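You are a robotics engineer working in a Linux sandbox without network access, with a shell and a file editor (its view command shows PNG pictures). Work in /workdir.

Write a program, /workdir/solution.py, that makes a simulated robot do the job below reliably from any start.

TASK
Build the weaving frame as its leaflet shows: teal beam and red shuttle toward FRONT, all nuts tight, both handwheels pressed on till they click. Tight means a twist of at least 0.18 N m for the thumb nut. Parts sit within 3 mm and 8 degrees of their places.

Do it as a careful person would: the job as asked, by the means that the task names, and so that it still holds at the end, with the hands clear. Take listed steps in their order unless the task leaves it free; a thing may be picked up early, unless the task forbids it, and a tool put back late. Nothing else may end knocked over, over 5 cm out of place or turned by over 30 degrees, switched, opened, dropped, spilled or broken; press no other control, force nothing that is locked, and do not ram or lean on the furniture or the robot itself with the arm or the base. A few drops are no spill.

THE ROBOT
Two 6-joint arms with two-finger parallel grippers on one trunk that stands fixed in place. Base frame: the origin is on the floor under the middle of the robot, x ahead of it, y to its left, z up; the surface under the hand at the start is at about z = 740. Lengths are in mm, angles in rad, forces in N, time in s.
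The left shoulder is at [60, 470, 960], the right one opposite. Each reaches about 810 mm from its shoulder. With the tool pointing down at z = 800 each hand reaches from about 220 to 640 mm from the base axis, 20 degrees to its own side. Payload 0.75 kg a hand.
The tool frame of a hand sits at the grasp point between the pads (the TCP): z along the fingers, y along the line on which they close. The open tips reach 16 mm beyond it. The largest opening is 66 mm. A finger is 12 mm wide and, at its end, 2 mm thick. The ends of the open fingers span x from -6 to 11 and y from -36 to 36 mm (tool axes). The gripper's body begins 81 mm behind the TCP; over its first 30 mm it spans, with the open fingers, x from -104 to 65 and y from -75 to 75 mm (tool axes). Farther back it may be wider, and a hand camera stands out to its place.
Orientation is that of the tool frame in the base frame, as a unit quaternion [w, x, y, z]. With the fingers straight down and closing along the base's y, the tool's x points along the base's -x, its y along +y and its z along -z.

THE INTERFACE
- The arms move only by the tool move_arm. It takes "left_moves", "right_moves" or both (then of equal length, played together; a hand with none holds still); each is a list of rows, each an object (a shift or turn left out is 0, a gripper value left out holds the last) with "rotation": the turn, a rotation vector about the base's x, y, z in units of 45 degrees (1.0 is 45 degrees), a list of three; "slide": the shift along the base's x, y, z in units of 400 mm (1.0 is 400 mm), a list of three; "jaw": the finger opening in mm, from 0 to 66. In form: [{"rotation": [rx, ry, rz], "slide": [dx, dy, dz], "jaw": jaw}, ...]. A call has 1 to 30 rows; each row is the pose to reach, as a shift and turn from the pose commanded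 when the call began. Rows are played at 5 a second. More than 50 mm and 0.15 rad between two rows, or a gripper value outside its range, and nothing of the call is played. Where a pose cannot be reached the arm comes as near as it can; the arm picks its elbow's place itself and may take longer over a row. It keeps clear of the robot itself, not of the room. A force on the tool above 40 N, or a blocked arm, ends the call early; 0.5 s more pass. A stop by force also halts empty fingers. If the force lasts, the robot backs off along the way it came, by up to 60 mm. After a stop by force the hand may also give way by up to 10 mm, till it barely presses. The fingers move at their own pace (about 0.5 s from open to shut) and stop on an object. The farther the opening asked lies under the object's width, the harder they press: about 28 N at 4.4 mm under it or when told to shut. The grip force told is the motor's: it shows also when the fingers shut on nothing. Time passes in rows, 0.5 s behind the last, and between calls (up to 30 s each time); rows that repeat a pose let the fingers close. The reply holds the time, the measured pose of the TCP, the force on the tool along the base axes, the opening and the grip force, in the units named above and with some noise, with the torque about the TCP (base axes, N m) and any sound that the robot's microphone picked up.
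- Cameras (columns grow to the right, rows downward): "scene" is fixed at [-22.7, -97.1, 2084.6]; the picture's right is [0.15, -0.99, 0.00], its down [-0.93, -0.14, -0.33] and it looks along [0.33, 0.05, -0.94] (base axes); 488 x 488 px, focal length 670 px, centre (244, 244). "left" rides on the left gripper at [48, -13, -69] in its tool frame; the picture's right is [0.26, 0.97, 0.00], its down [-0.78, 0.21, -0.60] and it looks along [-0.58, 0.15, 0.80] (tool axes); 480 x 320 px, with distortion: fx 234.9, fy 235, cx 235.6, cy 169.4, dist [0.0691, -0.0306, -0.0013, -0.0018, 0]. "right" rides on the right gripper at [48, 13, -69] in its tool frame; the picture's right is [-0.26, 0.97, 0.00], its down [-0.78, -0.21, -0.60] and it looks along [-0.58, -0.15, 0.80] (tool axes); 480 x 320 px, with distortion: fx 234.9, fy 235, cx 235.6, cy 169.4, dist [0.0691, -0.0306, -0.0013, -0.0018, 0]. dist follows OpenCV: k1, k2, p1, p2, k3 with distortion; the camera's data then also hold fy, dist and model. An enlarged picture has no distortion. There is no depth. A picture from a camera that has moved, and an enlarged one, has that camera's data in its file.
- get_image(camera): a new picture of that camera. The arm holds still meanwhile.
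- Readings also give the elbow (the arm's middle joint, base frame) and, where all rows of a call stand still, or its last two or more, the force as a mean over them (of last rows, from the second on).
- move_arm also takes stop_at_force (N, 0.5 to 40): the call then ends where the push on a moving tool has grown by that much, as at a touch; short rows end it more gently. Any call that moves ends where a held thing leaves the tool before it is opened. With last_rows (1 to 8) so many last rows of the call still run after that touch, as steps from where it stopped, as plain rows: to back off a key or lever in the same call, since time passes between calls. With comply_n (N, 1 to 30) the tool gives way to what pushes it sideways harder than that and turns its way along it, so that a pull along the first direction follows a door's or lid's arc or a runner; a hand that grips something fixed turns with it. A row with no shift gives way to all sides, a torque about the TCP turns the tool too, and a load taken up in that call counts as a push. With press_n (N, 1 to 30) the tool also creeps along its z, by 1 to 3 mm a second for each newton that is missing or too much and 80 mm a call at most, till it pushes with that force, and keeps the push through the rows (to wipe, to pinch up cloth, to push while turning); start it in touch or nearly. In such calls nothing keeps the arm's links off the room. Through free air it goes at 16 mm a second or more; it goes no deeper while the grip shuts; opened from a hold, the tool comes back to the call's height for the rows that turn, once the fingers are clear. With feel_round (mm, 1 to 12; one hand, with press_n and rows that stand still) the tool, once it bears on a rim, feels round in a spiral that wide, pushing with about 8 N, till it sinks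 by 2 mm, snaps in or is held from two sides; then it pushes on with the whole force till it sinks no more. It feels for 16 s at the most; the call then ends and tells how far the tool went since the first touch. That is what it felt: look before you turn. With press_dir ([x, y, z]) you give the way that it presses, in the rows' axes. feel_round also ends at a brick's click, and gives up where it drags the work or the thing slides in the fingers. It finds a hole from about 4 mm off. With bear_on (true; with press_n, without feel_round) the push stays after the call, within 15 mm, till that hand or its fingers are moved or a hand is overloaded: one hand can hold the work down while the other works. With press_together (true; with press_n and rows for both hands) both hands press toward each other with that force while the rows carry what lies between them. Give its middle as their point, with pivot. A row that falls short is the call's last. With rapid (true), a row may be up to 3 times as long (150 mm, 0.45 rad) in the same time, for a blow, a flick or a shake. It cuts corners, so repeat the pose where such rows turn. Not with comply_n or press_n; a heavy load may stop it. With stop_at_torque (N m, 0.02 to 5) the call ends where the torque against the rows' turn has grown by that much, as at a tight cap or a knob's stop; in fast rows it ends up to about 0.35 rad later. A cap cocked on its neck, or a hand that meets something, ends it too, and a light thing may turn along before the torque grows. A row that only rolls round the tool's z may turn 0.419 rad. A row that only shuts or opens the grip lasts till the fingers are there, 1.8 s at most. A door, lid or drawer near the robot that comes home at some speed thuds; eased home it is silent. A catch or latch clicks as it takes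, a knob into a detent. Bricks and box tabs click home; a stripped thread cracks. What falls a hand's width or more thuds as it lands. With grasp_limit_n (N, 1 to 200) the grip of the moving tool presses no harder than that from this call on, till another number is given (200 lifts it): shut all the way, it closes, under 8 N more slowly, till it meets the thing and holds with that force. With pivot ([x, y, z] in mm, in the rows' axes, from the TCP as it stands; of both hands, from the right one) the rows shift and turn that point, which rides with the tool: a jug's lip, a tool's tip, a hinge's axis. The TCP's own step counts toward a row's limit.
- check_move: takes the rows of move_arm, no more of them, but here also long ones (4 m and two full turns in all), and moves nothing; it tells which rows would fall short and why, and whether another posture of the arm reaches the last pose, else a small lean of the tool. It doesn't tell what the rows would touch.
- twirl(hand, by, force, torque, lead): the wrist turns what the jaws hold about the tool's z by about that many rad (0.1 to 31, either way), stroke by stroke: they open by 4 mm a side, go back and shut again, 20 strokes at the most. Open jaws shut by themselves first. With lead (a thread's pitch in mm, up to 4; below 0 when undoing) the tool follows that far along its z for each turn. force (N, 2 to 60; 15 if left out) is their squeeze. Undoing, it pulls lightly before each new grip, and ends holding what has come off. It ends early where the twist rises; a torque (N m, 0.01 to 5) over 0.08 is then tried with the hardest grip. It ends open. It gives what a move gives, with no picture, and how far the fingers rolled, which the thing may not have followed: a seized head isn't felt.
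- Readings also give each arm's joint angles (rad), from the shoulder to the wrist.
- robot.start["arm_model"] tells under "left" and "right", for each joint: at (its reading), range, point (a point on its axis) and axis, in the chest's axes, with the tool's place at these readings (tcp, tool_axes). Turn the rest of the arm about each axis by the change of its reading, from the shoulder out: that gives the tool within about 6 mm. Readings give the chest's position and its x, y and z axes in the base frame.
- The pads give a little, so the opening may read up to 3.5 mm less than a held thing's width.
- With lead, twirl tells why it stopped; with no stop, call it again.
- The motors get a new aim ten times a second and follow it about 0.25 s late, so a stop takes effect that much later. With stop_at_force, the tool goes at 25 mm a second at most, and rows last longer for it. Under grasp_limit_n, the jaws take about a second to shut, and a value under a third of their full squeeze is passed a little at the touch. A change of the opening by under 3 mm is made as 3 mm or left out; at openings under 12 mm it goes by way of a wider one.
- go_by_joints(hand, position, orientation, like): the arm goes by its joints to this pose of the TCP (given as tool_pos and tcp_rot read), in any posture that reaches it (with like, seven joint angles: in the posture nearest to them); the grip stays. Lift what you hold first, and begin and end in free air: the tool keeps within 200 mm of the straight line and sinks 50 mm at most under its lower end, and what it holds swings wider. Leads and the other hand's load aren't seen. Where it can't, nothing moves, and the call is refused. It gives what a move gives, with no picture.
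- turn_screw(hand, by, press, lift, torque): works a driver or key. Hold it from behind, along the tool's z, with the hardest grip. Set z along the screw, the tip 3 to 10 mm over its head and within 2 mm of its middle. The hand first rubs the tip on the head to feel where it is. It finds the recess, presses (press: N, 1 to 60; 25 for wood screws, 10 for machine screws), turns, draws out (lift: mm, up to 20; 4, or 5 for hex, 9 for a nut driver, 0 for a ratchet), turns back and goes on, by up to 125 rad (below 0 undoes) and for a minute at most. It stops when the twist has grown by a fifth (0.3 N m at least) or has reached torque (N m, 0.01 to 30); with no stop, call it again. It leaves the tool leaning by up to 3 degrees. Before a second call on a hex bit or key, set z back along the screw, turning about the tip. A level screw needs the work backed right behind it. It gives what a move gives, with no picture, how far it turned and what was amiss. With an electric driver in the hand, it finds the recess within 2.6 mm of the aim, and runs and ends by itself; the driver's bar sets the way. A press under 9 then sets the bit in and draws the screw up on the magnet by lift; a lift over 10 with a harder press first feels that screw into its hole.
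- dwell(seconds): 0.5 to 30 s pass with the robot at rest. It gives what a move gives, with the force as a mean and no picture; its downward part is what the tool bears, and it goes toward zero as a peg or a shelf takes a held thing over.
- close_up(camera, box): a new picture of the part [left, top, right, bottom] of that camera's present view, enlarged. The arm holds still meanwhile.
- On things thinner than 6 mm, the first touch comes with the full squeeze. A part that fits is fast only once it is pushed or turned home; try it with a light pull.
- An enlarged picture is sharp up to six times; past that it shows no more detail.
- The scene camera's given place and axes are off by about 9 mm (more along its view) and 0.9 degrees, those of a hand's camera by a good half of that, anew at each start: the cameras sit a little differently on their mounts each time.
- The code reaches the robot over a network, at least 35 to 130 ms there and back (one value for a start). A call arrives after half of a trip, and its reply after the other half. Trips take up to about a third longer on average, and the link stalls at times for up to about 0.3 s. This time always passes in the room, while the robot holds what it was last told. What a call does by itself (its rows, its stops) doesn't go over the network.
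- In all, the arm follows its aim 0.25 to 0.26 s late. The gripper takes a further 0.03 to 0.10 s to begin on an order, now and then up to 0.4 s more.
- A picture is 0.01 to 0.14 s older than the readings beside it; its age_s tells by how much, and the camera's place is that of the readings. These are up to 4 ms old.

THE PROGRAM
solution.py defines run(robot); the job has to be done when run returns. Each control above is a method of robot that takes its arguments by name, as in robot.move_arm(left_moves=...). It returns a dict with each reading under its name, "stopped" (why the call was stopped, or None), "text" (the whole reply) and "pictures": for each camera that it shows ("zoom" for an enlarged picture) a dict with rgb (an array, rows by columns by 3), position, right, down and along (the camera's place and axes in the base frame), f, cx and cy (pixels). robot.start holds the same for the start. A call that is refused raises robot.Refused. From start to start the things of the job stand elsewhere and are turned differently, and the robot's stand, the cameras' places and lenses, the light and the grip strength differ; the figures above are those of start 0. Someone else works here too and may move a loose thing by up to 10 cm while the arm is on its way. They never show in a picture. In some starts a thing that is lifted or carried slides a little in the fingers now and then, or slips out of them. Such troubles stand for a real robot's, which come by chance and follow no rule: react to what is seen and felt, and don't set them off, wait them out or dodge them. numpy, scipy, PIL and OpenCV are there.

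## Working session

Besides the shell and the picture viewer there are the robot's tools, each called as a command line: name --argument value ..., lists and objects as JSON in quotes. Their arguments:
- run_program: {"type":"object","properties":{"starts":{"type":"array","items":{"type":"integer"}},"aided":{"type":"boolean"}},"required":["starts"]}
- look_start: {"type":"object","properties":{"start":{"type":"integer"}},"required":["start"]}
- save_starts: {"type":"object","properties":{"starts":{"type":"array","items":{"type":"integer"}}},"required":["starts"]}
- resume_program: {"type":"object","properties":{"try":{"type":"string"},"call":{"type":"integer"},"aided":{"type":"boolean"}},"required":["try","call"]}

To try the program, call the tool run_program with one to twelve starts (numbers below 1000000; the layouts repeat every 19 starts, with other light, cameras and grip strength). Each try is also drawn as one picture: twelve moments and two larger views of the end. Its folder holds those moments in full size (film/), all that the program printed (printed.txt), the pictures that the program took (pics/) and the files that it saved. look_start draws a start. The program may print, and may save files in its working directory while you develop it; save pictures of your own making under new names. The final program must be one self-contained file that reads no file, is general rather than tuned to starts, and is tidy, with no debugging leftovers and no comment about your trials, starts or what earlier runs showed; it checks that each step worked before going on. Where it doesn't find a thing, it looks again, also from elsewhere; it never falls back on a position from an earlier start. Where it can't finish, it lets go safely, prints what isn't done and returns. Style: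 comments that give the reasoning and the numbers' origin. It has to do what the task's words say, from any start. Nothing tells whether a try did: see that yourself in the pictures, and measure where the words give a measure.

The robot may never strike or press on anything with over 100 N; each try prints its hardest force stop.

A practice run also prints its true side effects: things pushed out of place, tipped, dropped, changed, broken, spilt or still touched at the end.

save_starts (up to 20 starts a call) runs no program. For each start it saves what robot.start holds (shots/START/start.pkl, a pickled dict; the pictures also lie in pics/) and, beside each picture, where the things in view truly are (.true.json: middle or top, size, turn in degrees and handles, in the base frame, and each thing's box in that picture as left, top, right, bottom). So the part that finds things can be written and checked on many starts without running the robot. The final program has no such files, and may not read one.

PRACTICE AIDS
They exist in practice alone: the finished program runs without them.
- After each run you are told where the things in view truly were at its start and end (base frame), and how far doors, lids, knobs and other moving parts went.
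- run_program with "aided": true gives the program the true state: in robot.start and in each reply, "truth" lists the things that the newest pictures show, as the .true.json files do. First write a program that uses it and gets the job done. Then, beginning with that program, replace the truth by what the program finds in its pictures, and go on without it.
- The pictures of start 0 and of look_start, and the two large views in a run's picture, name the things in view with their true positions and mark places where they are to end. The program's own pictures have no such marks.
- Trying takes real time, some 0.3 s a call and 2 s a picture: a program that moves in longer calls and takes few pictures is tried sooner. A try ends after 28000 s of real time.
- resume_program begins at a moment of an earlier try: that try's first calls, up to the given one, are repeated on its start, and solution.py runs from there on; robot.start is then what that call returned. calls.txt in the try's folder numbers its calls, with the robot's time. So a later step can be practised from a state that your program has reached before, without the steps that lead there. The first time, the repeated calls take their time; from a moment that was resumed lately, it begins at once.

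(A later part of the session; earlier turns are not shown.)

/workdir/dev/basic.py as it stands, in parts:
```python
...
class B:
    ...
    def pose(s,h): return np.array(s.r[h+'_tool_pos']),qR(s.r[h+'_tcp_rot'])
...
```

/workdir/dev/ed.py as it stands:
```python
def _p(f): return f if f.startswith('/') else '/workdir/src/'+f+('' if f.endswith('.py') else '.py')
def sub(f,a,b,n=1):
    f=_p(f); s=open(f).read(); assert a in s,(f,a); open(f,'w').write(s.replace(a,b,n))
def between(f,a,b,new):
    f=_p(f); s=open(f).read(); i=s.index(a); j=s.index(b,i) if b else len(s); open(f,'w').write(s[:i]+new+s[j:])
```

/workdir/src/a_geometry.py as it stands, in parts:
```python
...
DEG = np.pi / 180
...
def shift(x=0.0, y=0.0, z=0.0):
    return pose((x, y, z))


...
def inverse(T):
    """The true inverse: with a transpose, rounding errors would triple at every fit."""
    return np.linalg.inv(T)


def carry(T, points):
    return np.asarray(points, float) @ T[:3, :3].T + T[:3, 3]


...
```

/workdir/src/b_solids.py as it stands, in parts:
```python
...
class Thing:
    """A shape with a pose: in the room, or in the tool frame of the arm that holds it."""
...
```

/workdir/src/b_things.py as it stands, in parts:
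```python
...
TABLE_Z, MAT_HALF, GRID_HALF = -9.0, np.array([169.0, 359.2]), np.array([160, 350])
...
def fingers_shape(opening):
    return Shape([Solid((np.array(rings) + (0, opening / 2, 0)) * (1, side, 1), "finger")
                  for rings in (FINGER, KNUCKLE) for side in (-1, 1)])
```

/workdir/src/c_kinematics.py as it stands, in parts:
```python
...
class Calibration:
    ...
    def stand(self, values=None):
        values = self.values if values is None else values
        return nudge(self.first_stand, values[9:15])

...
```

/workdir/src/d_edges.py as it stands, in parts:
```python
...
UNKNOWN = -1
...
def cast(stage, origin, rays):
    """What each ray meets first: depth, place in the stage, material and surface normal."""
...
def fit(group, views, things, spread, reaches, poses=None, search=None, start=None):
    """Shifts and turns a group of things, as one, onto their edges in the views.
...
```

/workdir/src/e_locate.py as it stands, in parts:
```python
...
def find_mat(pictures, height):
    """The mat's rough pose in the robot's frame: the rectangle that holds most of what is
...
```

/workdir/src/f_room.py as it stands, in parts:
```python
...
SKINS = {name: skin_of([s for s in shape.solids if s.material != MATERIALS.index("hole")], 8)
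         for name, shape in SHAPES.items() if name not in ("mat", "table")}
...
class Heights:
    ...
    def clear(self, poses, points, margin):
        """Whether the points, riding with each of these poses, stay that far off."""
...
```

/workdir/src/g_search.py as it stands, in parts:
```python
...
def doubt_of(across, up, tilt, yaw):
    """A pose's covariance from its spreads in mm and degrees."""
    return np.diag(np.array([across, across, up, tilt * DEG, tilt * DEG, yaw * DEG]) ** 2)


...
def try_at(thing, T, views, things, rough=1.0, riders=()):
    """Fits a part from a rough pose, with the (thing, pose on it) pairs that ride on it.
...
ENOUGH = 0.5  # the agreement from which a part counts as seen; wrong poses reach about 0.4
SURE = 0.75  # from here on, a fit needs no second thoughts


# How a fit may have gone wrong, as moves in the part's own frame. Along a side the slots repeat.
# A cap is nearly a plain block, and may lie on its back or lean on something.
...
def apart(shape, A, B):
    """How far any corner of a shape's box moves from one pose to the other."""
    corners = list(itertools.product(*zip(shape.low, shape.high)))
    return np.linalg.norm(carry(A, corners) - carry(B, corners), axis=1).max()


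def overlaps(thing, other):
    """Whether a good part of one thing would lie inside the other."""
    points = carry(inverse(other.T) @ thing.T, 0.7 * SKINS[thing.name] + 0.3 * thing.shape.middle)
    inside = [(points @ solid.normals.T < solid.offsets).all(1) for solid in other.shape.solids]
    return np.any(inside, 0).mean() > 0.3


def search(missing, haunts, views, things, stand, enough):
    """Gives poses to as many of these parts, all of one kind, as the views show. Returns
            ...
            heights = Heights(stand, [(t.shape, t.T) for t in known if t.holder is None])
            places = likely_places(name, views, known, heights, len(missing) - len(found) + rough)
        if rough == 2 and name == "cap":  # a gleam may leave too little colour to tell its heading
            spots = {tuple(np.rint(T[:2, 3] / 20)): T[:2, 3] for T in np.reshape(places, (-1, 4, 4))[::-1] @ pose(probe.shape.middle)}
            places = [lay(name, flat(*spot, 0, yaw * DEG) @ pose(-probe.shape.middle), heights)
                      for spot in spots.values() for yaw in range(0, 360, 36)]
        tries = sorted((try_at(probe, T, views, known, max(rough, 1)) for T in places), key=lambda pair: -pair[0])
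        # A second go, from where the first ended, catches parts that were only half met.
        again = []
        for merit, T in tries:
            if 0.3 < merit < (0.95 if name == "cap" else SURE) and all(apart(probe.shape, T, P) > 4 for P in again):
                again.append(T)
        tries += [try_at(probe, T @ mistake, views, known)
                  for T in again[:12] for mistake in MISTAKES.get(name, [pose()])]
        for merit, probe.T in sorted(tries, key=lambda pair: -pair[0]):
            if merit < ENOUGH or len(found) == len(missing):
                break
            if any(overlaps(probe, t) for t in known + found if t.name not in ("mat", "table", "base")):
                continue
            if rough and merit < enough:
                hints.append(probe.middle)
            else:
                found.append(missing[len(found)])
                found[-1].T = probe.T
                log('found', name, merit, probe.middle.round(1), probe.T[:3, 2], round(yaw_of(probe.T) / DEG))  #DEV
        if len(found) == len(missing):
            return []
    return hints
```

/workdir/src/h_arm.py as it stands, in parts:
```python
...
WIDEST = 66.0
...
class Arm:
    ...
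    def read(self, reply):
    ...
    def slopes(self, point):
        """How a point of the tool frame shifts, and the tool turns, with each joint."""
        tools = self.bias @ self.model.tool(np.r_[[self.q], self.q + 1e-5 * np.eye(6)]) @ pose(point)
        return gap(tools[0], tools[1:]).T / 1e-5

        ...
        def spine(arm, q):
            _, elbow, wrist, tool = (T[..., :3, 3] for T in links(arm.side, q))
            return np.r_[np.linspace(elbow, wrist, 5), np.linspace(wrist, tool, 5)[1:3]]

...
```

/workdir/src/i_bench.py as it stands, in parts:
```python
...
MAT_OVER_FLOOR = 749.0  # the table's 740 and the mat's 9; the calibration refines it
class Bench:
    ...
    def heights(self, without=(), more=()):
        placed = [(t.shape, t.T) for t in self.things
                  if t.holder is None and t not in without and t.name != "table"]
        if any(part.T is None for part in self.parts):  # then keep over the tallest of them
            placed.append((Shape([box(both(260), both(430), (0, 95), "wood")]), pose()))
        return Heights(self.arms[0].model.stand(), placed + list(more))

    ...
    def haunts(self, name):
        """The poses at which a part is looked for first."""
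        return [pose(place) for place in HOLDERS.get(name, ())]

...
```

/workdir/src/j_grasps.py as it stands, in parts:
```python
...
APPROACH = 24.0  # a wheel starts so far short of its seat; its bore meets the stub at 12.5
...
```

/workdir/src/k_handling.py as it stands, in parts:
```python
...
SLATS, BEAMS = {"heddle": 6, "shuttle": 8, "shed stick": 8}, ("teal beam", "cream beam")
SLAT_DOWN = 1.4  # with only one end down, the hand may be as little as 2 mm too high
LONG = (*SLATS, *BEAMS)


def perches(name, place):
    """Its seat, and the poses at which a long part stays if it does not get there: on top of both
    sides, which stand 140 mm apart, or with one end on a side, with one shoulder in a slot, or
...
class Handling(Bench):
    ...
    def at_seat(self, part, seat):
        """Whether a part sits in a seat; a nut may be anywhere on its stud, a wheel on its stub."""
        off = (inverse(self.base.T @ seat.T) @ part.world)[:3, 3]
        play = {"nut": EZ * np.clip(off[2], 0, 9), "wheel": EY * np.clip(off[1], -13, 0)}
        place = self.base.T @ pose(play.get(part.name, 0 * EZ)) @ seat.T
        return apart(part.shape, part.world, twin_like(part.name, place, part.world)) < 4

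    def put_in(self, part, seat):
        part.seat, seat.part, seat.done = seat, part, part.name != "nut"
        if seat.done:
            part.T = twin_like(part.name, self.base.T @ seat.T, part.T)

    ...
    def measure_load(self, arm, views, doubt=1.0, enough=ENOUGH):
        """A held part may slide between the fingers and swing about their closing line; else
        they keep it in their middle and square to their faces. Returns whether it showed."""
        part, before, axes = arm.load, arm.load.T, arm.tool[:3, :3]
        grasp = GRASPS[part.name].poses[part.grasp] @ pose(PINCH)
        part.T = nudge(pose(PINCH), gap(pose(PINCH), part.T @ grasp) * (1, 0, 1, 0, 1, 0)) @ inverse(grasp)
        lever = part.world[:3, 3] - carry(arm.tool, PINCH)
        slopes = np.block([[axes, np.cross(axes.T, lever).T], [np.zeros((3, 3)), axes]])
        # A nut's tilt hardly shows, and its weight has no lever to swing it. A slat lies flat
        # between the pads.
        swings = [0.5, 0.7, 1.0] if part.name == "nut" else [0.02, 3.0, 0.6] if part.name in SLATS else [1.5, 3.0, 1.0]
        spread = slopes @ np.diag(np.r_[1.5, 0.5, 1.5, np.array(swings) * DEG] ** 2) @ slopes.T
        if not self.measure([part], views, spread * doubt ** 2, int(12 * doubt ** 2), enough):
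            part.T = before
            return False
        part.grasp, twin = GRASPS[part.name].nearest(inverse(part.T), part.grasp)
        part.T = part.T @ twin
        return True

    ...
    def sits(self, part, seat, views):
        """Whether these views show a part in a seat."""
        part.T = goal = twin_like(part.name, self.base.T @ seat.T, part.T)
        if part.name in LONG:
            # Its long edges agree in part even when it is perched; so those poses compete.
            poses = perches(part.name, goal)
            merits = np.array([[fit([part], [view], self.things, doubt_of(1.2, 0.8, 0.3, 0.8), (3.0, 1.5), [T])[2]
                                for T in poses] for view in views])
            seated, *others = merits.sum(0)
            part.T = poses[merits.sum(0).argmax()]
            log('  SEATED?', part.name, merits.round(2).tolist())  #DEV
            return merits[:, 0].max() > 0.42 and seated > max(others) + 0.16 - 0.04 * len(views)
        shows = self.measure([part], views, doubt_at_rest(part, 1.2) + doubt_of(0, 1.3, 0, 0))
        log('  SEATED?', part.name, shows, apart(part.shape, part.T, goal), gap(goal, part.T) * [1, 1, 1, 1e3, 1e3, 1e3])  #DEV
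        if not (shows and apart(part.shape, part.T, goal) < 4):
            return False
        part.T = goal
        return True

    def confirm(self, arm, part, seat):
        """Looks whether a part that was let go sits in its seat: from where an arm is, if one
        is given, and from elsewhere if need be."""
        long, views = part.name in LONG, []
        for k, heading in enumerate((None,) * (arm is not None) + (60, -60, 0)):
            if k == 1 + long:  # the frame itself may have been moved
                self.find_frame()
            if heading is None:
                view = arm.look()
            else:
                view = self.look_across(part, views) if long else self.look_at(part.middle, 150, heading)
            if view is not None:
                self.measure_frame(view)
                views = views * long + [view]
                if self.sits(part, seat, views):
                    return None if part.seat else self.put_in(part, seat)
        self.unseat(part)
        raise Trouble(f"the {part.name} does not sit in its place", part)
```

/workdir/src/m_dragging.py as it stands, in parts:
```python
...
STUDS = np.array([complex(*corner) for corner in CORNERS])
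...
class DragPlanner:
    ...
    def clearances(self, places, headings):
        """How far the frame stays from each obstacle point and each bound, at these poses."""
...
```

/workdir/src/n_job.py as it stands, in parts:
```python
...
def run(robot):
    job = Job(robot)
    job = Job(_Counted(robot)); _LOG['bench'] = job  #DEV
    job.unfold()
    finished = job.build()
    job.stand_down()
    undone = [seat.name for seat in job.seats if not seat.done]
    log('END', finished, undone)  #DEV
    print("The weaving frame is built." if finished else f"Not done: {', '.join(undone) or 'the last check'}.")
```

```bash
cd /workdir; cat src/*.py | grep -v '#DEV' > /tmp/final.py; awk 'length>104{print FILENAME":"FNR": "length}' /tmp/final.py | wc -l; awk 'length>110{print FNR": "length": "$0}' /tmp/final.py; python -m pyflakes /tmp/final.py 2>&1 | head; wc /tmp/final.py; cat src/d_edges.py src/e_locate.py
```

```text
36
1217: 134:             spots = {tuple(np.rint(T[:2, 3] / 20)): T[:2, 3] for T in np.reshape(places, (-1, 4, 4))[::-1] @ pose(probe.shape.middle)}
1220: 114:         tries = sorted((try_at(probe, T, views, known, max(rough, 1)) for T in places), key=lambda pair: -pair[0])
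1224: 116:             if 0.3 < merit < (0.95 if name == "cap" else SURE) and all(apart(probe.shape, T, P) > 4 for P in again):
1361: 111:         return np.linalg.norm(spine(self, q)[:, :, None] - spine(self.other, self.other.q), axis=3).min((0, 2))
1765: 113:         lost = cast([(Thing("fingers", fingers_shape(WIDEST)), inverse(mount))], np.zeros(3), ends)[1] != UNKNOWN
1807: 111:                     hints += search(missing, self.haunts(name), views, self.things, self.arms[0].model.stand(),
1811: 114:                 fresh = [cap for cap in caps if all(np.linalg.norm(cap.middle - place) > 25 for place in studied)]
1837: 117:         pictures = [reply["pictures"]["scene"] for reply in (self.robot.start, self.robot.get_image(camera="scene"))]
2252: 119:         swings = [0.5, 0.7, 1.0] if part.name == "nut" else [0.02, 3.0, 0.6] if part.name in SLATS else [1.5, 3.0, 1.0]
2483: 113:             if any(way != other and abs(a - b) < 3 for (way, a), (other, b) in itertools.combinations(stops, 2)):
2566: 114:             merits = np.array([[fit([part], [view], self.things, doubt_of(1.2, 0.8, 0.3, 0.8), (3.0, 1.5), [T])[2]
2736: 114:         heights = self.heights([part for part in self.loose if part.name == "wheel" and self.at_seat(part, seat)])
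2852: 111:     return MAT_HALF[0] - np.abs((np.asarray(places)[..., None] + np.asarray(headings)[..., None] * STUDS).real)
3011: 114:         bits[able] = np.bitwise_or.reduce(self.bits * (self.clearances(places[able], headings[able]) < least), -1)
3382: 111:     print("The weaving frame is built." if finished else f"Not done: {', '.join(undone) or 'the last check'}.")
python3.13: No module named pyflakes
  3382  22755 178444 /tmp/final.py

# ======================================================================================
# Measuring in pictures: the edges that the shapes predict are looked for across
# themselves, and poses are shifted until both agree. Poses are in the mat's frame.
# ======================================================================================

UNKNOWN = -1
LOG_FLOOR = 12.0  # keeps the grain of dark pixels out of their logarithm


def chroma(rgb):
    """Two colour coordinates that shading leaves nearly unchanged."""
    v = np.log(rgb + LOG_FLOOR)
    return v @ np.array([[1, -1.5], [0, 3], [-1, -1.5]], v.dtype)


CHROMAS = chroma(PALETTE)
# How far a material's chroma may stray; the last entry is for an unknown background.
TONE_SPREAD = np.array([{"hole": 0.5, "mirror": 0.5, "brass": 0.25, "red": 0.35, "teal": 0.3,
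                         "label": 0.25}.get(m, 0.16) for m in MATERIALS] + [9.0])
BRIGHTNESS = np.log(PALETTE.mean(1) + LOG_FLOOR)
TELLTALES = [MATERIALS.index(m) for m in ("hole", "label", "tongue")]


def bluish(rgb):
    """The mat is the only blue thing about."""
    v = cv2.GaussianBlur(rgb, (0, 0), 0.8) + 4
    return (v[..., 2] > 1.12 * v[..., 0]) & (v[..., 2] > 1.04 * v[..., 1]) & (v[..., 2] > 30)


class View:
    """An undistorted picture, the camera's pose, and what rode with the robot then."""

    def __init__(self, picture, T, tint=None):
        raw = picture["rgb"].astype(np.float32)
        self.f, self.T = picture["f"], T
        self.centre = np.array([picture["cx"], picture["cy"]]) - 0.5
        self.size = np.array(raw.shape[1::-1])
        self.blue = bluish(raw)
        self.tint = np.ones(3) if tint is None else tint
        if self.blue.mean() > 0.04:
            gain = PALETTE[0] / np.median(raw[self.blue], 0)
            self.tint = gain / gain.mean()
        self.rgb = raw * self.tint.astype(np.float32)
        self.riders = []  # the hands and their loads at that moment, as (thing, pose)

    def project(self, points):
        c = (points - self.T[:3, 3]) @ self.T[:3, :3]
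        return c[..., :2] / np.maximum(c[..., 2:], 1.0) * self.f + self.centre

    def depth(self, points):
        return (points - self.T[:3, 3]) @ self.T[:3, 2]

    def rays(self, pixels):
        """Rays whose length counts depth along the camera's axis."""
        return np.c_[(pixels - self.centre) / self.f, np.ones(len(pixels))] @ self.T[:3, :3].T

    def holds(self, pixels, margin):
        return ((pixels >= margin) & (pixels <= self.size - 1 - margin)).all(-1)

    def colours(self, pixels, image=None):
        grid = pixels.reshape(len(pixels), -1, 2).astype(np.float32)
        image = self.rgb if image is None else image
        values = cv2.remap(image, grid, None, cv2.INTER_LINEAR, None, cv2.BORDER_REPLICATE)
        return values.reshape(pixels.shape[:-1] + image.shape[2:])

    def stage(self, things):
        """All that this picture may show, as (thing, pose) pairs."""
        taken = [thing for thing, _ in self.riders]
        return self.riders + [(t, t.T) for t in things if t.holder is None and t not in taken]


def cast(stage, origin, rays):
    """What each ray meets first: depth, place in the stage, material and surface normal."""
    depth = np.full(len(rays), 1e5)
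    which, material = np.full((2, len(rays)), UNKNOWN)
    normal = np.zeros((len(rays), 3))
    ways = unit(rays)

    def meets(towards, radius, subset):
        far = np.linalg.norm(towards)
        return far <= radius or ways[subset] @ towards > np.sqrt(far ** 2 - radius ** 2)

    everyone = np.arange(len(rays))
    for k, (thing, T) in enumerate(stage):
        shape = thing.shape
        near = everyone[meets(carry(T, shape.middle) - origin, shape.radius, everyone)].ravel()
        if not len(near):
            continue
        start = (origin - T[:3, 3]) @ T[:3, :3]
        for solid, centre, radius in zip(shape.solids, carry(T, shape.centres), shape.radii):
            chosen = near[meets(centre - origin, radius, near)].ravel()
            if not len(chosen):
                continue
            slope = rays[chosen] @ (T[:3, :3] @ solid.normals.T)
            slope[slope == 0] = 1e-12
            cross = (solid.offsets - solid.normals @ start) / slope
            entries = np.where(slope < 0, cross, -1e9)
            entry = entries.max(1)
            leave = np.where(slope > 0, cross, 1e9).min(1)
            hit = (entry > 1) & (entry < leave) & (entry < depth[chosen])
            rows = chosen[hit]
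            depth[rows], which[rows], material[rows] = entry[hit], k, solid.material
            normal[rows] = solid.normals[entries[hit].argmax(1)] @ T[:3, :3].T
    return depth, which, material, normal


def outline(view, shape, T, spacing):
    """Points on the creases and silhouettes that face the camera, with the direction
    across each in the picture, and the edge that each lies on."""
    sight = (view.T[:3, 3] - T[:3, 3]) @ T[:3, :3] - shape.ends.mean(1)
    facing = (np.einsum("eki,ei->ek", shape.sides, sight) > 0).sum(1)
    edges = np.flatnonzero((facing == 1) | ((facing == 2) & ~shape.round))
    ends = carry(T, shape.ends[edges])
    ahead = view.depth(ends).min(1) > 5
    edges, ends = edges[ahead], ends[ahead]
    along = np.diff(view.project(ends), axis=1)[:, 0]
    # Marks are spread evenly over all edges in a row, so that short facets get their share.
    bounds = np.r_[0, np.cumsum(np.minimum(np.linalg.norm(along, axis=1), 600))]
    marks = np.arange(spacing / 2, bounds[-1], spacing)
    k = np.searchsorted(bounds, marks) - 1
    share = ((marks - bounds[k]) / (bounds[k + 1] - bounds[k]))[:, None]
    points = ends[k, 0] * (1 - share) + ends[k, 1] * share
    return points, unit(along[k])[:, ::-1] * (1, -1), edges[k]


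class Marks:
    """Points on lines of known shape, each with the places across its line where the
    picture shows such a line (found, in px) and how much they look like it (likeness)."""

    STEP = 0.5  # px between the samples of a profile

    def _peaks(self, signal, span):
        """Keeps the signal's maxima that lie within the span, to a fraction of a step."""
        places = (np.arange(signal.shape[1]) - signal.shape[1] // 2) * self.STEP
        before, after = np.roll(signal, 1, 1), np.roll(signal, -1, 1)
        peak = (signal >= before) & (signal > after) & (np.abs(places) < span[:, None])
        peak[:, [0, -1]] = False
        bend = np.minimum(before - 2 * signal + after, -1e-6)
        self.found = places + np.clip((before - after) / bend / 2, -0.5, 0.5) * self.STEP
        self.likeness = self.likeness * peak

    def pull(self):
        """Pixels that each point moves across its edge per mm of shift in the room."""
        view = self.view
        lean = ((view.project(self.points) - view.centre) * self.across).sum(1) / view.f
        return (np.c_[self.across, -lean] * self.scale[:, None]) @ view.T[:3, :3].T

    def jacobian(self, pivot):
        pull = self.pull()
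        return np.c_[pull, np.cross(self.points - pivot, pull)]

    def nearest(self, predicted, blur):
        """For each point the best edge near its predicted offset: offset and weight."""
        weight = self.likeness / (1 + ((self.found - predicted[:, None]) / blur) ** 2) ** 2
        best = weight.argmax(1)[:, None]
        return (np.take_along_axis(v, best, 1)[:, 0] for v in (self.found, weight))


class Edges(Marks):
    """The visible edge points of one thing in one view, and how well each place across
    them looks like the expected edge."""

    def __init__(self, view, stage, thing, reach, spacing=4.0):
        own = [t for t, _ in stage].index(thing)
        self.view, self.T = view, stage[own][1]
        points, across, edge = outline(view, thing.shape, self.T, spacing)
        pixels = view.project(points)
        inside = view.holds(pixels, 4)
        points, across, pixels, edge = (v[inside] for v in (points, across, pixels, edge))
        depth, n = view.depth(points), len(points)
        # One ray tells whether the edge is hidden, and one to either side what it divides.
        rays = view.rays(np.r_[pixels - 1.5 * across, pixels + 1.5 * across, pixels])
        met, which, material, normal = cast(stage, view.T[:3, 3], rays)
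        spots, normal = (rays * met[:, None]).reshape(3, n, 3), normal.reshape(3, n, 3)[:2]
        hidden = met[2 * n:] < depth - 0.6
        met, which, material = (v.reshape(3, n)[:2] for v in (met, which, material))
        crowded = ((which != own) & (met < depth - 3 - 8 * depth / view.f)).any(0)
        bent = (normal[0] * normal[1]).sum(1) < 0.7
        stepped = np.abs(((spots[1] - spots[0]) * normal).sum(2)).min(0) > 1.5
        keep = (~hidden & ~crowded & (which == own).any(0)
                & ((material[0] != material[1]) | bent | stepped))
        self.points, self.across, self.edge = points[keep], across[keep], edge[keep]
        self.material, self.up = material[:, keep], normal[:, keep, 2]
        self.count = len(self.points)
        if self.count:
            self.scale = view.f / depth[keep]  # px per mm
            self._profile(pixels[keep], reach)

    def _profile(self, pixels, reach):
        """reach: how far to look, in mm."""
        span = np.clip(reach * self.scale, 2.5, 24)
        half = int(span.max() / self.STEP) + 1
        line = np.arange(-half - 5, half + 6) * self.STEP
        middle = pixels[:, None] + self.across[:, None] * line[None, :, None]
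        along = (self.across[:, ::-1] * (1, -1))[:, None]
        rgb = sum(self.view.colours(middle + along * s) for s in (-1, 0, 1)) / 3
        slope = np.linalg.norm(rgb[:, 7:-3] - rgb[:, 3:-7], axis=2)
        level = (rgb[:, 7:-3] + rgb[:, 3:-7]).mean(2) / 2
        strength = slope / (level + 30)
        tone = chroma(rgb)
        change = np.linalg.norm(np.diff(CHROMAS[self.material], axis=0)[0], axis=1)
        misfit = 0
        for material, found in zip(self.material, (tone[:, :-10], tone[:, 10:])):
            # Sheen and deep shade make a colour paler.
            pure = CHROMAS[material][:, None]
            share = np.clip((found * pure).sum(2) / (pure ** 2).sum(2), 0.6, 1.1)
            off = np.linalg.norm(found - share[..., None] * pure, axis=2)
            misfit = misfit + (off / (TONE_SPREAD[material] + 0.12 * change)[:, None]) ** 2
        # Light falls from above, so an upward face is brighter than an upright one. Where the
        # colours differ, they tell more than the brightness does, which shade may reverse.
        bright = BRIGHTNESS[self.material] + 0.5 * np.clip(self.up, 0, 1)
        rise = np.where((self.material == UNKNOWN).any(0), 0, bright[1] - bright[0])
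        found_rise = np.log((rgb[:, 9:-1].mean(2) + LOG_FLOOR) / (rgb[:, 1:-9].mean(2) + LOG_FLOOR))
        wrong_way = np.maximum(-found_rise * np.sign(rise)[:, None], 0)
        misfit = misfit + (wrong_way * (np.abs(rise) / (1 + (change / 0.5) ** 2))[:, None] / 0.06) ** 2
        self.likeness = strength ** 2 / (strength ** 2 + 0.15 ** 2) / (1 + misfit / 4) ** 2
        self._peaks(slope, span)
        # Edges between like surfaces often fail to show, and count less.
        self.expect = np.clip(change / 0.6 + np.abs(rise), 0.15, 1.0)
        self.expect[(self.material == MATERIALS.index("mirror")).any(0)] *= 0.6


def settle(rows, prior_step, prior_doubt, reach, step=None):
    """The step that brings marks onto what the pictures show, and its covariance.
    rows: (marks, jacobian) pairs. Far edges are let go as the estimate firms up."""
    prior = np.linalg.inv(prior_doubt)
    step = np.zeros(len(prior)) if step is None else step
    for share in (0.5, 0.35, 0.25, 0.15, 0.1):
        information, push = prior.copy(), prior @ prior_step
        for marks, slopes in rows:
            blur = np.maximum(share * reach * marks.scale, 0.6)
            found, weight = marks.nearest(slopes @ step, blur[:, None])
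            # Neighbouring points share their errors, so each counts as 0.7 px and 0.3 mm.
            weight = weight * marks.expect / (0.7 ** 2 + (0.3 * marks.scale) ** 2)
            information += (slopes.T * weight) @ slopes
            push += slopes.T @ (weight * found)
        step = np.linalg.solve(information, push)
    return step, np.linalg.inv(information)


def agreement(rows, step):
    """About the share of the expected edges that the pictures show; less where only few
    are expected. Holes, the label and a cap's tongue tell which way round a part lies, and
    count extra."""
    seen, expected = np.zeros((2, 1 + len(TELLTALES)))
    for marks, slopes in rows:
        _, weight = marks.nearest(slopes @ step, np.maximum(0.6 * marks.scale, 1.3)[:, None])
        counts = marks.expect * np.array([np.ones(marks.count)] + [
            (marks.material == material).any(0) for material in TELLTALES])
        seen += counts @ np.minimum(weight / 0.4, 1)
        expected += counts.sum(1)
    extra = (seen[1:] - expected[1:] / 2) / (expected[1:] + 3)
    return seen[0] / (expected[0] + 5) + 0.25 * extra.sum()


def sweep(rows, steps, blur):
    """Tries all these steps and returns the one that lays most marks on likely edges."""
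    score = np.zeros(len(steps))
    for marks, slopes in rows:
        some = np.arange(0, marks.count, 1 + marks.count // 150)
        width = max(blur * np.median(marks.scale) / marks.STEP, 1.5)
        spread = cv2.dilate(marks.likeness[some].astype(np.float32), np.ones((1, int(width) | 1)))
        spread = np.pad(cv2.GaussianBlur(spread, (4 * int(width) + 1, 1), width / 2), ((0, 0), (1, 1)))
        places = np.rint(slopes[some] @ steps.T / marks.STEP).astype(int) + spread.shape[1] // 2
        hits = np.take_along_axis(spread, np.clip(places, 0, spread.shape[1] - 1), 1)
        score += marks.expect[some] @ hits * marks.count / len(some)
    return steps[score.argmax()]


def fit(group, views, things, spread, reaches, poses=None, search=None, start=None):
    """Shifts and turns a group of things, as one, onto their edges in the views.

    start, spread: the first thing's pose beforehand and its covariance. poses: where to begin.
    search: steps to try out first. Returns the new poses, their covariance and the agreement."""
    poses = [thing.world for thing in group] if poses is None else poses
    start = poses[0] if start is None else start
    others = [[(t, T) for t, T in view.stage(things) if t not in group] for view in views]
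    for round_, reach in enumerate(reaches):
        rows = []
        for view, rest in zip(views, others):
            stage = rest + list(zip(group, poses))
            for thing in group:
                edges = Edges(view, stage, thing, reach, 3.0 if reach < 3 else 5.0)
                if edges.count:
                    rows.append((edges, edges.jacobian(poses[0][:3, 3])))
        step = None
        if search is not None and round_ == 0:
            step, reach = sweep(rows, search, 1.5), 3.0
        step, doubt = settle(rows, gap(poses[0], start), spread, reach, step)
        motion = nudge(poses[0], step) @ inverse(poses[0])
        poses = [motion @ T for T in poses]
    return poses, doubt, agreement(rows, step)

# ======================================================================================
# Where the cameras are. The mat's printed grid (10 mm, every fifth line bold) gives a hand
# camera's true pose; the fingers in its picture give its seat on the gripper.
# ======================================================================================

def camera_pose(picture):
    axes = np.array([picture["right"], picture["down"], picture["along"]], float).T
    return pose(picture["position"], Rotation.from_matrix(axes).as_matrix())


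def from_above(view, z, low, high, cell, image):
    """The image as it would lie on the level z: rows count x and columns y."""
    x, y = (np.arange(a, b, cell) for a, b in zip(low, high))
    points = np.stack(np.broadcast_arrays(x[:, None], y[None, :], z), -1)
    pixels = view.project(points)
    return view.colours(pixels, image), view.holds(pixels, 1) & (view.depth(points) > 1)


def on_level(view, pixels, z):
    rays = view.rays(pixels)
    return view.T[:3, 3] + rays * (z - view.T[2, 3]) / np.minimum(rays[:, 2:], -1e-3)


def find_mat(pictures, height):
    """The mat's rough pose in the robot's frame: the rectangle that holds most of what is
    blue in any of the scene camera's pictures."""
    cell, low, high, blue = 5.0, np.array([50.0, -750.0]), np.array([950.0, 750.0]), 0
    for picture in pictures:
        view = View(picture, camera_pose(picture))
        laid, seen = from_above(view, height, low, high, cell, view.blue.astype(np.float32))
        blue = np.maximum(blue, laid * seen)
    grid = np.stack(np.meshgrid(*[np.arange(-90, 91) * cell] * 2, indexing="ij"), -1)
    best = (0, None)
    for yaw in np.arange(-40, 41, 2) * DEG:
        beyond = (np.abs(grid @ turn(EZ * yaw)[:2, :2]) - MAT_HALF).max(-1)
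        kernel = np.where(beyond < 0, 1 + beyond.clip(-30) / 100, -1.0 * (beyond < 30))
        score = cv2.filter2D(blue, -1, kernel.astype(np.float32), borderType=cv2.BORDER_CONSTANT)
        x, y = low + np.array(np.unravel_index(score.argmax(), score.shape)) * cell
        best = max(best, (score.max(), flat(x, y, height, yaw)), key=lambda pair: pair[0])
    return best[1] if best[0] * cell ** 2 > 0.08 * 4 * MAT_HALF.prod() else None


def open_mat(view):
    """Pixels well inside the bare mat, its pale lines included."""
    closed = cv2.morphologyEx(view.blue.astype(np.uint8), cv2.MORPH_CLOSE, np.ones((3, 3)))
    return cv2.erode(closed, np.ones((7, 7))) > 0


def paleness(view, blur):
    return cv2.GaussianBlur(np.log(view.rgb[..., :2].sum(2) + 10), (0, 0), blur)


class GridLines(Marks):
    """The middles of the grid's cell sides that a view shows."""

    def __init__(self, view, reach):
        x, y = np.meshgrid(*[np.arange(-half, half + 1, 10.0) for half in GRID_HALF])
        nodes = np.c_[x.ravel(), y.ravel(), 0 * x.ravel()]
        along = np.repeat([EX, EY], len(nodes), 0)
        points = np.r_[nodes, nodes] + 5 * along
        pixels = view.project(points)
        keep = ((points[:, :2] <= GRID_HALF).all(1) & (view.depth(points) > 20)
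                & view.holds(pixels, 4))
        keep[keep] = open_mat(view)[tuple(pixels[keep, ::-1].T.astype(int))]
        points, along, pixels = points[keep], along[keep], pixels[keep]
        tangent = view.project(points + along) - pixels
        across = unit(tangent)[:, ::-1] * (1, -1)
        apart = np.abs(((view.project(points + along[:, [1, 0, 2]]) - pixels) * across).sum(1))
        keep = apart > 0.45  # lines under 4.5 px apart run together
        self.view, self.points, self.across = view, points[keep], across[keep]
        self.count = len(self.points)
        if not self.count:
            return
        self.scale, self.expect = view.f / view.depth(self.points), np.ones(self.count)
        line = np.arange(-20, 21)[None, :, None] * self.STEP
        middle = pixels[keep, None] + self.across[:, None] * line
        pale = paleness(view, 0.6)
        profile = np.mean([view.colours(middle + tangent[keep, None] * s, pale)
                           for s in np.linspace(-3.6, 3.6, 7)], 0)
        ridge = profile[:, 4:-4] - (profile[:, :-8] + profile[:, 8:]) / 2
        self.likeness = np.clip(ridge / 0.04, 0, 1)
        self._peaks(ridge, np.maximum(min(reach, 4.5) * apart[keep], 1.2))
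        self.axis, self.weight = along[keep, 0].astype(int), ridge[:, 14:19].max(1).clip(0, 0.3)

    def boldness(self, axis):
        """How much bolder than the rest those lines are that would be the bold ones, were the
        camera 0 to 4 cells farther along an axis."""
        mine = self.axis == axis
        fifth = np.rint((GRID_HALF[axis] - self.points[mine, axis]) / 10).astype(int) % 5
        counts = np.bincount(fifth, None, 5)
        means = np.bincount(fifth, self.weight[mine], 5) / np.maximum(counts, 1)
        return (means / means.mean() - 1) * (counts.min() >= 4)


def trace_grid(view, spread):
    """Moves the view's camera onto the grid. Returns the pose's covariance if enough of
    the grid is seen and agrees, else None."""
    start = view.T
    for reach in (4.0, 2.5, 1.5):
        lines = GridLines(view, reach)
        if lines.count < 25:
            break
        slopes = -lines.jacobian(view.T[:3, 3])
        step, doubt = settle([(lines, slopes)], gap(view.T, start), spread, reach)
        view.T = nudge(view.T, step)
    else:
        found, weight = lines.nearest(slopes @ step, 2.0)
        clear = weight > 0.2
        miss = np.abs(found - slopes @ step) / lines.scale
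        if clear.mean() > 0.6 and np.median(miss[clear]) < 0.3:
            return doubt
    view.T = start
    return None


def guess_from_grid(view):
    """A camera pose from the grid alone, for a start that is up to 8 degrees and 25 mm
    off in height: the turn from where the two families of lines meet, the height and the
    place from their spacing and phase, up to whole bold squares."""
    pale, inside = paleness(view, 1.0), open_mat(view)
    if inside.mean() < 0.03:
        return view.T
    xx, yy, xy = (cv2.Sobel(pale, -1, a, b) for a, b in ((2, 0), (0, 2), (1, 1)))
    ridge = np.hypot((xx - yy) / 2, xy) - (xx + yy) / 2
    a, b, c = (cv2.GaussianBlur(v * inside, (0, 0), 2.5)
               for v in (xx * xx + xy * xy, xy * (xx + yy), yy * yy + xy * xy))
    chosen = inside & (ridge > np.percentile(ridge[inside], 75))
    pixels = np.argwhere(chosen)[:, ::-1]
    angle = np.arctan2(2 * b, a - c)[chosen] / 2
    rays = view.rays(pixels)
    planes = np.cross(rays, view.rays(pixels + np.c_[-np.sin(angle), np.cos(angle)]))
    steep = unit(rays)[:, 2] < -0.4
    runs_along = (np.abs(planes[:, 1]) < np.abs(planes[:, 0])).astype(int)[steep]
    rays, weight = rays[steep], np.minimum(ridge[chosen], np.percentile(ridge[chosen], 92))[steep]
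    ways = [line_direction(rays[runs_along == k], weight[runs_along == k], k) for k in (0, 1)]
    righting = Rotation.from_matrix([ways[0], ways[1], np.cross(*ways)]).as_matrix()
    rays = rays @ righting.T
    slants = [(rays[:, k] / -rays[:, 2])[runs_along != k] for k in (0, 1)]
    weights = [weight[runs_along != k] for k in (0, 1)]
    heights = view.T[2, 3] + np.arange(-30, 30, 0.25)
    waves = [np.exp(0.2j * np.pi * heights[:, None] * s) @ w for s, w in zip(slants, weights)]
    best = np.argmax(np.abs(waves[0]) + np.abs(waves[1]))
    T = pose((0, 0, heights[best]), righting @ view.T[:3, :3])
    for k in (0, 1):
        phase = np.angle(waves[k][best]) * 5 / np.pi
        line = (heights[best] * slants[k] - phase) / 10
        on = np.abs(line - np.rint(line)) < 0.25
        fifth = np.rint(line[on]).astype(int) % 5
        boldness = np.bincount(fifth, weights[k][on] ** 2, 5) / (np.bincount(fifth, None, 5) + 1)
        place = GRID_HALF[k] - phase - 10 * boldness.argmax()
        T[k, 3] = place + 50 * np.rint((view.T[k, 3] - place) / 50)
    return T


def line_direction(rays, weight, axis):
    """The direction near that axis about which the rays bunch into the fewest planes."""
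    ahead, aside, down = rays[:, axis], rays[:, 1 - axis], -rays[:, 2]
    best = np.zeros(2)
    for span, step, width in ((0.15, 0.01, 0.006), (0.012, 0.002, 0.003)):
        trials, bins = np.arange(-span, span + 1e-9, step), int(3.2 / width)
        sharpness = []
        for swing in best[0] + trials:
            angle = np.arctan2(aside - swing * ahead, down - (best[1] + trials)[:, None] * ahead)
            slot = ((angle + 1.6) / width).astype(int) + bins * np.arange(len(trials))[:, None]
            counts = np.bincount(slot.ravel(), np.tile(weight, len(trials)), bins * len(trials))
            counts = counts.reshape(len(trials), bins)
            spikes = cv2.GaussianBlur(counts, (3, 1), 0) - cv2.blur(counts, (int(0.06 / width) | 1, 1))
            sharpness.append((spikes ** 2).sum(1))
        best = best + trials[list(np.unravel_index(np.argmax(sharpness), (len(trials),) * 2))]
    return unit(np.eye(3)[axis] + best[0] * np.eye(3)[1 - axis] - best[1] * EZ)


def count_cells(view, expected, spread):
    """The fine lines leave open by how many cells a camera is off. Takes the count that puts
    the bold lines right and ends the mat where its blue ends, and that is not too far from the
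    place expected, with that covariance."""
    rim = np.array([(s * MAT_HALF[0], t * MAT_HALF[1], 0) for s, t in itertools.product(
        np.linspace(-1, 1, 61), repeat=2) if max(abs(s), abs(t)) == 1])
    outward = np.trunc(rim / np.r_[MAT_HALF, 1])
    blue, lines = view.blue.astype(np.float32), GridLines(view, 1.5)
    spots = on_level(view, np.argwhere(open_mat(view))[::20, ::-1], 0.0)
    bold = [lines.boldness(axis) for axis in (0, 1)]

    def merit(cells):
        move = np.r_[cells, 0] * 10.0
        inner, outer = (view.project(rim + s * outward - move) for s in (-4, 5))
        seen = view.holds(inner, 1) & view.holds(outer, 1)
        ends = view.colours(inner, blue) * (1 - view.colours(outer, blue))
        spilt = (np.abs(spots + move)[:, :2] > MAT_HALF + 5).any(1).mean()
        off = gap(expected, pose(move) @ view.T)
        return (ends @ seen - 300 * spilt + 30 * (bold[0][cells[0] % 5] + bold[1][cells[1] % 5])
                - 3 * np.sqrt(off @ np.linalg.solve(spread, off)))

    cells = max(itertools.product(range(-10, 11), repeat=2), key=merit)
    view.T = shift(*np.multiply(cells, 10.0)) @ view.T


def find_mount(side, shots):
    """The camera's pose in the tool frame, from pictures of the empty fingers at several
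    openings, and how well their outlines agree. shots: (picture, opening) pairs."""
    nominal = nominal_mount(side)
    views = [View(picture, nominal) for picture, _ in shots]
    hands = [Thing("fingers", fingers_shape(opening), pose()) for _, opening in shots]

    def rows_for(reach):
        rows = []
        for view, hand in zip(views, hands):
            edges = Edges(view, [(hand, hand.T)], hand, reach)
            # Only the outlines of the fingers' straight ends are known exactly.
            edges.expect = 1.0 * ((edges.points[:, 2] > -20) & (edges.material == UNKNOWN).any(0))
            rows.append((edges, -edges.jacobian(view.T[:3, 3])))
        return rows

    # The fingers are the darkest thing in view: try all seats for the strongest contrast.
    moves = np.array(list(itertools.product(np.arange(-16, 17, 1.6), repeat=3)))
    contrast = np.zeros(len(moves))
    for view, (edges, _) in zip(views, rows_for(1.0)):
        some = np.flatnonzero(edges.expect)[::3]
        outward = edges.across[some] * np.where(edges.material[1, some] == UNKNOWN, 1, -1)[:, None]
        pixels = view.project(edges.points[some] - moves[:, None])
        light = np.log(cv2.GaussianBlur(view.rgb.max(2), (0, 0), 1.5) + LOG_FLOOR)
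        rise = view.colours(pixels + 4 * outward, light) - view.colours(pixels - 4 * outward, light)
        contrast += np.clip(rise, -0.6, 0.6).sum(1)
    mount = pose(moves[contrast.argmax()]) @ nominal
    spread = np.diag([6.0 ** 2] * 3 + [0.015 ** 2] * 3)
    for reach in (2.5, 1.5, 0.8, 0.8):
        for view in views:
            view.T = mount
        rows = rows_for(reach)
        step, _ = settle(rows, gap(mount, nominal), spread, reach)
        mount = nudge(mount, step)
    return mount, agreement(rows, step)
```

```bash
cd /workdir; cp -r src dev/src_bak6; cat > /tmp/x.py <<'EOF'
from ed import *
sub('g_search','''            spots = {tuple(np.rint(T[:2, 3] / 20)): T[:2, 3] for T in np.reshape(places, (-1, 4, 4))[::-1] @ pose(probe.shape.middle)}
''','''            middles = [carry(T, probe.shape.middle)[:2] for T in reversed(places)]
            spots = {tuple(np.rint(middle / 20)): middle for middle in middles}
''')
sub('g_search','''        tries = sorted((try_at(probe, T, views, known, max(rough, 1)) for T in places), key=lambda pair: -pair[0])
''','''        tries = sorted((try_at(probe, T, views, known, max(rough, 1)) for T in places),
                       key=lambda pair: -pair[0])
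''')
sub('g_search','''        again = []
        for merit, T in tries:
            if 0.3 < merit < (0.95 if name == "cap" else SURE) and all(apart(probe.shape, T, P) > 4 for P in again):
''','''        again, beyond_doubt = [], 0.95 if name == "cap" else SURE
        for merit, T in tries:
            if 0.3 < merit < beyond_doubt and all(apart(probe.shape, T, P) > 4 for P in again):
''')
sub('g_search','''            if any(overlaps(probe, t) for t in known + found if t.name not in ("mat", "table", "base")):
''','''            if any(overlaps(probe, t) for t in known + found
                   if t.name not in ("mat", "table", "base")):
''')
sub('g_search','''SURE = 0.75  # from here on, a fit needs no second thoughts


#''','''SURE = 0.75  # from here on, a fit needs no second thoughts
#''')
sub('h_arm','''        return np.linalg.norm(spine(self, q)[:, :, None] - spine(self.other, self.other.q), axis=3).min((0, 2))
''','''        between = spine(self, q)[:, :, None] - spine(self.other, self.other.q)
        return np.linalg.norm(between, axis=3).min((0, 2))
''')
sub('i_bench','''        lost = cast([(Thing("fingers", fingers_shape(WIDEST)), inverse(mount))], np.zeros(3), ends)[1] != UNKNOWN
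''','''        fingers = [(Thing("fingers", fingers_shape(WIDEST)), inverse(mount))]
        lost = cast(fingers, np.zeros(3), ends)[1] != UNKNOWN
''')
sub('i_bench','''                    hints += search(missing, self.haunts(name), views, self.things, self.arms[0].model.stand(),
                                    max(0.7 - 0.05 * round_, ENOUGH))
''','''                    hints += search(missing, self.haunts(name), views, self.things,
                                    self.arms[0].model.stand(), max(0.7 - 0.05 * round_, ENOUGH))
''')
sub('i_bench','''                fresh = [cap for cap in caps if all(np.linalg.norm(cap.middle - place) > 25 for place in studied)]
''','''                fresh = [cap for cap in caps
                         if all(np.linalg.norm(cap.middle - place) > 25 for place in studied)]
''')
sub('i_bench','''        pictures = [reply["pictures"]["scene"] for reply in (self.robot.start, self.robot.get_image(camera="scene"))]
        mat = find_mat(pictures, MAT_OVER_FLOOR)
''','''        replies = self.robot.start, self.robot.get_image(camera="scene")
        mat = find_mat([reply["pictures"]["scene"] for reply in replies], MAT_OVER_FLOOR)
''')
sub('k_handling','''        swings = [0.5, 0.7, 1.0] if part.name == "nut" else [0.02, 3.0, 0.6] if part.name in SLATS else [1.5, 3.0, 1.0]
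        spread = slopes @ np.diag(np.r_[1.5, 0.5, 1.5, np.array(swings) * DEG] ** 2) @ slopes.T
''','''        swings = SWINGS.get(part.name, (1.5, 3.0, 1.0))
        spread = slopes @ np.diag(np.r_[1.5, 0.5, 1.5, np.array(swings) * DEG] ** 2) @ slopes.T
''')
sub('k_handling','''        # A nut's tilt hardly shows, and its weight has no lever to swing it. A slat lies flat
        # between the pads.
''','')
sub('k_handling','''LONG = (*SLATS, *BEAMS)
''','''LONG = (*SLATS, *BEAMS)
# Degrees by which a load may have swung about the tool's axes. A nut's tilt hardly shows, and its
# weight has no lever to swing it. A slat lies flat between the pads.
SWINGS = {"nut": (0.5, 0.7, 1.0), **dict.fromkeys(SLATS, (0.02, 3.0, 0.6))}
''')
sub('k_handling','''            if any(way != other and abs(a - b) < 3 for (way, a), (other, b) in itertools.combinations(stops, 2)):
''','''            if any(way != other and abs(a - b) < 3
                   for (way, a), (other, b) in itertools.combinations(stops, 2)):
''')
sub('k_handling','''            poses = perches(part.name, goal)
            merits = np.array([[fit([part], [view], self.things, doubt_of(1.2, 0.8, 0.3, 0.8), (3.0, 1.5), [T])[2]
''','''            poses, spread = perches(part.name, goal), doubt_of(1.2, 0.8, 0.3, 0.8)
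            merits = np.array([[fit([part], [view], self.things, spread, (3.0, 1.5), [T])[2]
''')
sub('k_handling','''                views = views * long + [view]
                if self.sits(part, seat, views):
                    return None if part.seat else self.put_in(part, seat)
''','''                views = views + [view] if long else [view]
                if self.sits(part, seat, views):
                    if part.seat is None:
                        self.put_in(part, seat)
                    return
''')
sub('l_fastening','''        heights = self.heights([part for part in self.loose if part.name == "wheel" and self.at_seat(part, seat)])
        if not heights.clear(np.array([self.base.T @ shift(y=-APPROACH) @ seat.T]), SKINS["wheel"], 3.5)[0]:
''','''        heights = self.heights([part for part in self.loose
                                if part.name == "wheel" and self.at_seat(part, seat)])
        before = self.base.T @ shift(y=-APPROACH) @ seat.T
        if not heights.clear(before[None], SKINS["wheel"], 3.5)[0]:
''')
sub('m_dragging','''    return MAT_HALF[0] - np.abs((np.asarray(places)[..., None] + np.asarray(headings)[..., None] * STUDS).real)
''','''    studs = np.asarray(places)[..., None] + np.asarray(headings)[..., None] * STUDS
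    return MAT_HALF[0] - np.abs(studs.real)
''')
sub('m_dragging','''        bits[able] = np.bitwise_or.reduce(self.bits * (self.clearances(places[able], headings[able]) < least), -1)
''','''        fouled = self.clearances(places[able], headings[able]) < least
        bits[able] = np.bitwise_or.reduce(self.bits * fouled, -1)
''')
sub('n_job','''    undone = [seat.name for seat in job.seats if not seat.done]
''','''    undone = ", ".join(seat.name for seat in job.seats if not seat.done) or "the last check"
''')
sub('n_job','''f"Not done: {', '.join(undone) or 'the last check'}.")''','''f"Not done: {undone}.")''')
EOF
cd dev; PYTHONPATH=. python /tmp/x.py; cd ..; cat src/*.py | grep -v '#DEV' > /tmp/final.py; python -m py_compile /tmp/final.py; awk 'length>104{print FNR": "length": "$0}' /tmp/final.py
cat > dev/unused.py <<'EOF'
import ast,re,sys,collections
s=open(sys.argv[1]).read(); t=ast.parse(s)
defs=set(); uses=collections.Counter()
for n in ast.walk(t):
    if isinstance(n,(ast.FunctionDef,ast.ClassDef)): defs.add(n.name)
    if isinstance(n,ast.Name):
        if isinstance(n.ctx,ast.Store): defs.add(n.id)
        else: uses[n.id]+=1
    if isinstance(n,ast.Attribute):
        if isinstance(n.ctx,ast.Store): defs.add(n.attr)
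        else: uses[n.attr]+=1
print('unused',sorted(d for d in defs if not uses[d]))
import builtins
for f in ast.walk(t):
    if isinstance(f,ast.FunctionDef):
        st={n.id for n in ast.walk(f) if isinstance(n,ast.Name) and isinstance(n.ctx,ast.Store)}|{a.arg for a in f.args.args}
        ld={n.id for n in ast.walk(f) if isinstance(n,ast.Name) and isinstance(n.ctx,ast.Load)}
        u=st-ld-{'_','self'}
        if u: print(f.name,u)
args={a.arg for f in ast.walk(t) if isinstance(f,(ast.FunctionDef,ast.Lambda)) for a in f.args.args+([f.args.vararg] if f.args.vararg else [])+([f.args.kwarg] if f.args.kwarg else [])}
imp={a.asname or a.name for n in ast.walk(t) if isinstance(n,(ast.Import,ast.ImportFrom)) for a in n.names}
print('undefined',{n.id for n in ast.walk(t) if isinstance(n,ast.Name) and isinstance(n.ctx,ast.Load)}-defs-args-imp-set(dir(builtins)))
EOF
python dev/unused.py /tmp/final.py
```

```text
1394: 109:             rows = {arm.name + "_moves": arm.rows(some[first:first + 30], jaw) for arm, some in arms.items()}
1427: 108:         if not reply["stopped"] and size_of(gap(*links(self.side, np.array([self.q, path[-1]]))[3]))[0] > 5:
1739: 110:         return sorted(self.arms, key=lambda arm: (arm.load is not None, np.linalg.norm(arm.shoulder - point)))
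1770: 105:         stage = [(t, t.T) for t in self.things if t in self.parts and t is not part and t.holder is None]
2077: 106:         tools = (np.array(stances)[:, None] @ GRASPS[part.name].twins @ inverse(part.T)).reshape(-1, 4, 4)
2207: 109:         return super().haunts(name) + (list(perches(name, places[0])) if places and name in LONG else places)
2254: 107:         part.T = nudge(pose(PINCH), gap(pose(PINCH), part.T @ grasp) * (1, 0, 1, 0, 1, 0)) @ inverse(grasp)
2453: 109:         low = carry(part.world, part.shape.corners)[:, 2].min() - carry(goal, part.shape.corners)[:, 2].min()
2465: 107:         settled = (passed[-1] or passed[0] and part.name == "cap", passed[0] and part.name not in SLATS, 0)
2548: 109:                 if not bearable(arm, np.array([shift(z=floor) @ goal @ inverse(part.T)]), self.heights())[0]:
2593: 105:                 view = self.look_across(part, views) if long else self.look_at(part.middle, 150, heading)
2631: 105:     able[able] = heights.clear(tools[able], SHUT_HAND, 3.5) & heights.clear(tools[able], BODY_SKIN, 12.0)
2634: 107:         apart = np.minimum(*[arm.off_other(backed_off(tools[able], off), SHUT_HAND) for off in (0, HOVER)])
2774: 109:             poses = np.array([nudge(anchor, np.r_[0, 0, 0, 0.035 * (force > 1) * rock]) for rock in rocking])
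2810: 110:                 onward, level = 2.5 * (np.hypot(off()[0], off()[2] / 2) < 1), off()[2] * (abs(off()[2]) < 1.5)
3118: 110:             if pull > 15 and on_mat(planar(T[:3, 3]), np.exp(1j * yaw_of(T))).min() < 8 and misses[0, 2] > -5:
3240: 109:             if None in grips or not all(self.serves_at(nudge(stand.T, error), blockers) for error in errors):
3247: 105:             return self.make_way((*stuck, *blockers), thorough) if move is None else self.carry_out(move)
3298: 110:             lost = part is suspect and part.seat is None and (part.name == "cap" or self.suspicions[part] > 1)
3366: 106:                 most_done, patience = max(most_done, done), PATIENCE if done > most_done else patience - 1Sorry: IndentationError: expected an indented block after 'if' statement on line 2804 (final.py, line 2805)Traceback (most recent call last):
  File "/workdir/dev/unused.py", line 2, in <module>
    s=open(sys.argv[1]).read(); t=ast.parse(s)
                                  ~~~~~~~~~^^^
    return compile(source, filename, mode, flags,
                   _feature_version=feature_version, optimize=optimize)
  File "<unknown>", line 2805
    arm.home_in(short_by(16.5) @ inverse(wheel.T), 2, 2)
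    ^^^
IndentationError: expected an indented block after 'if' statement on line 2804
```

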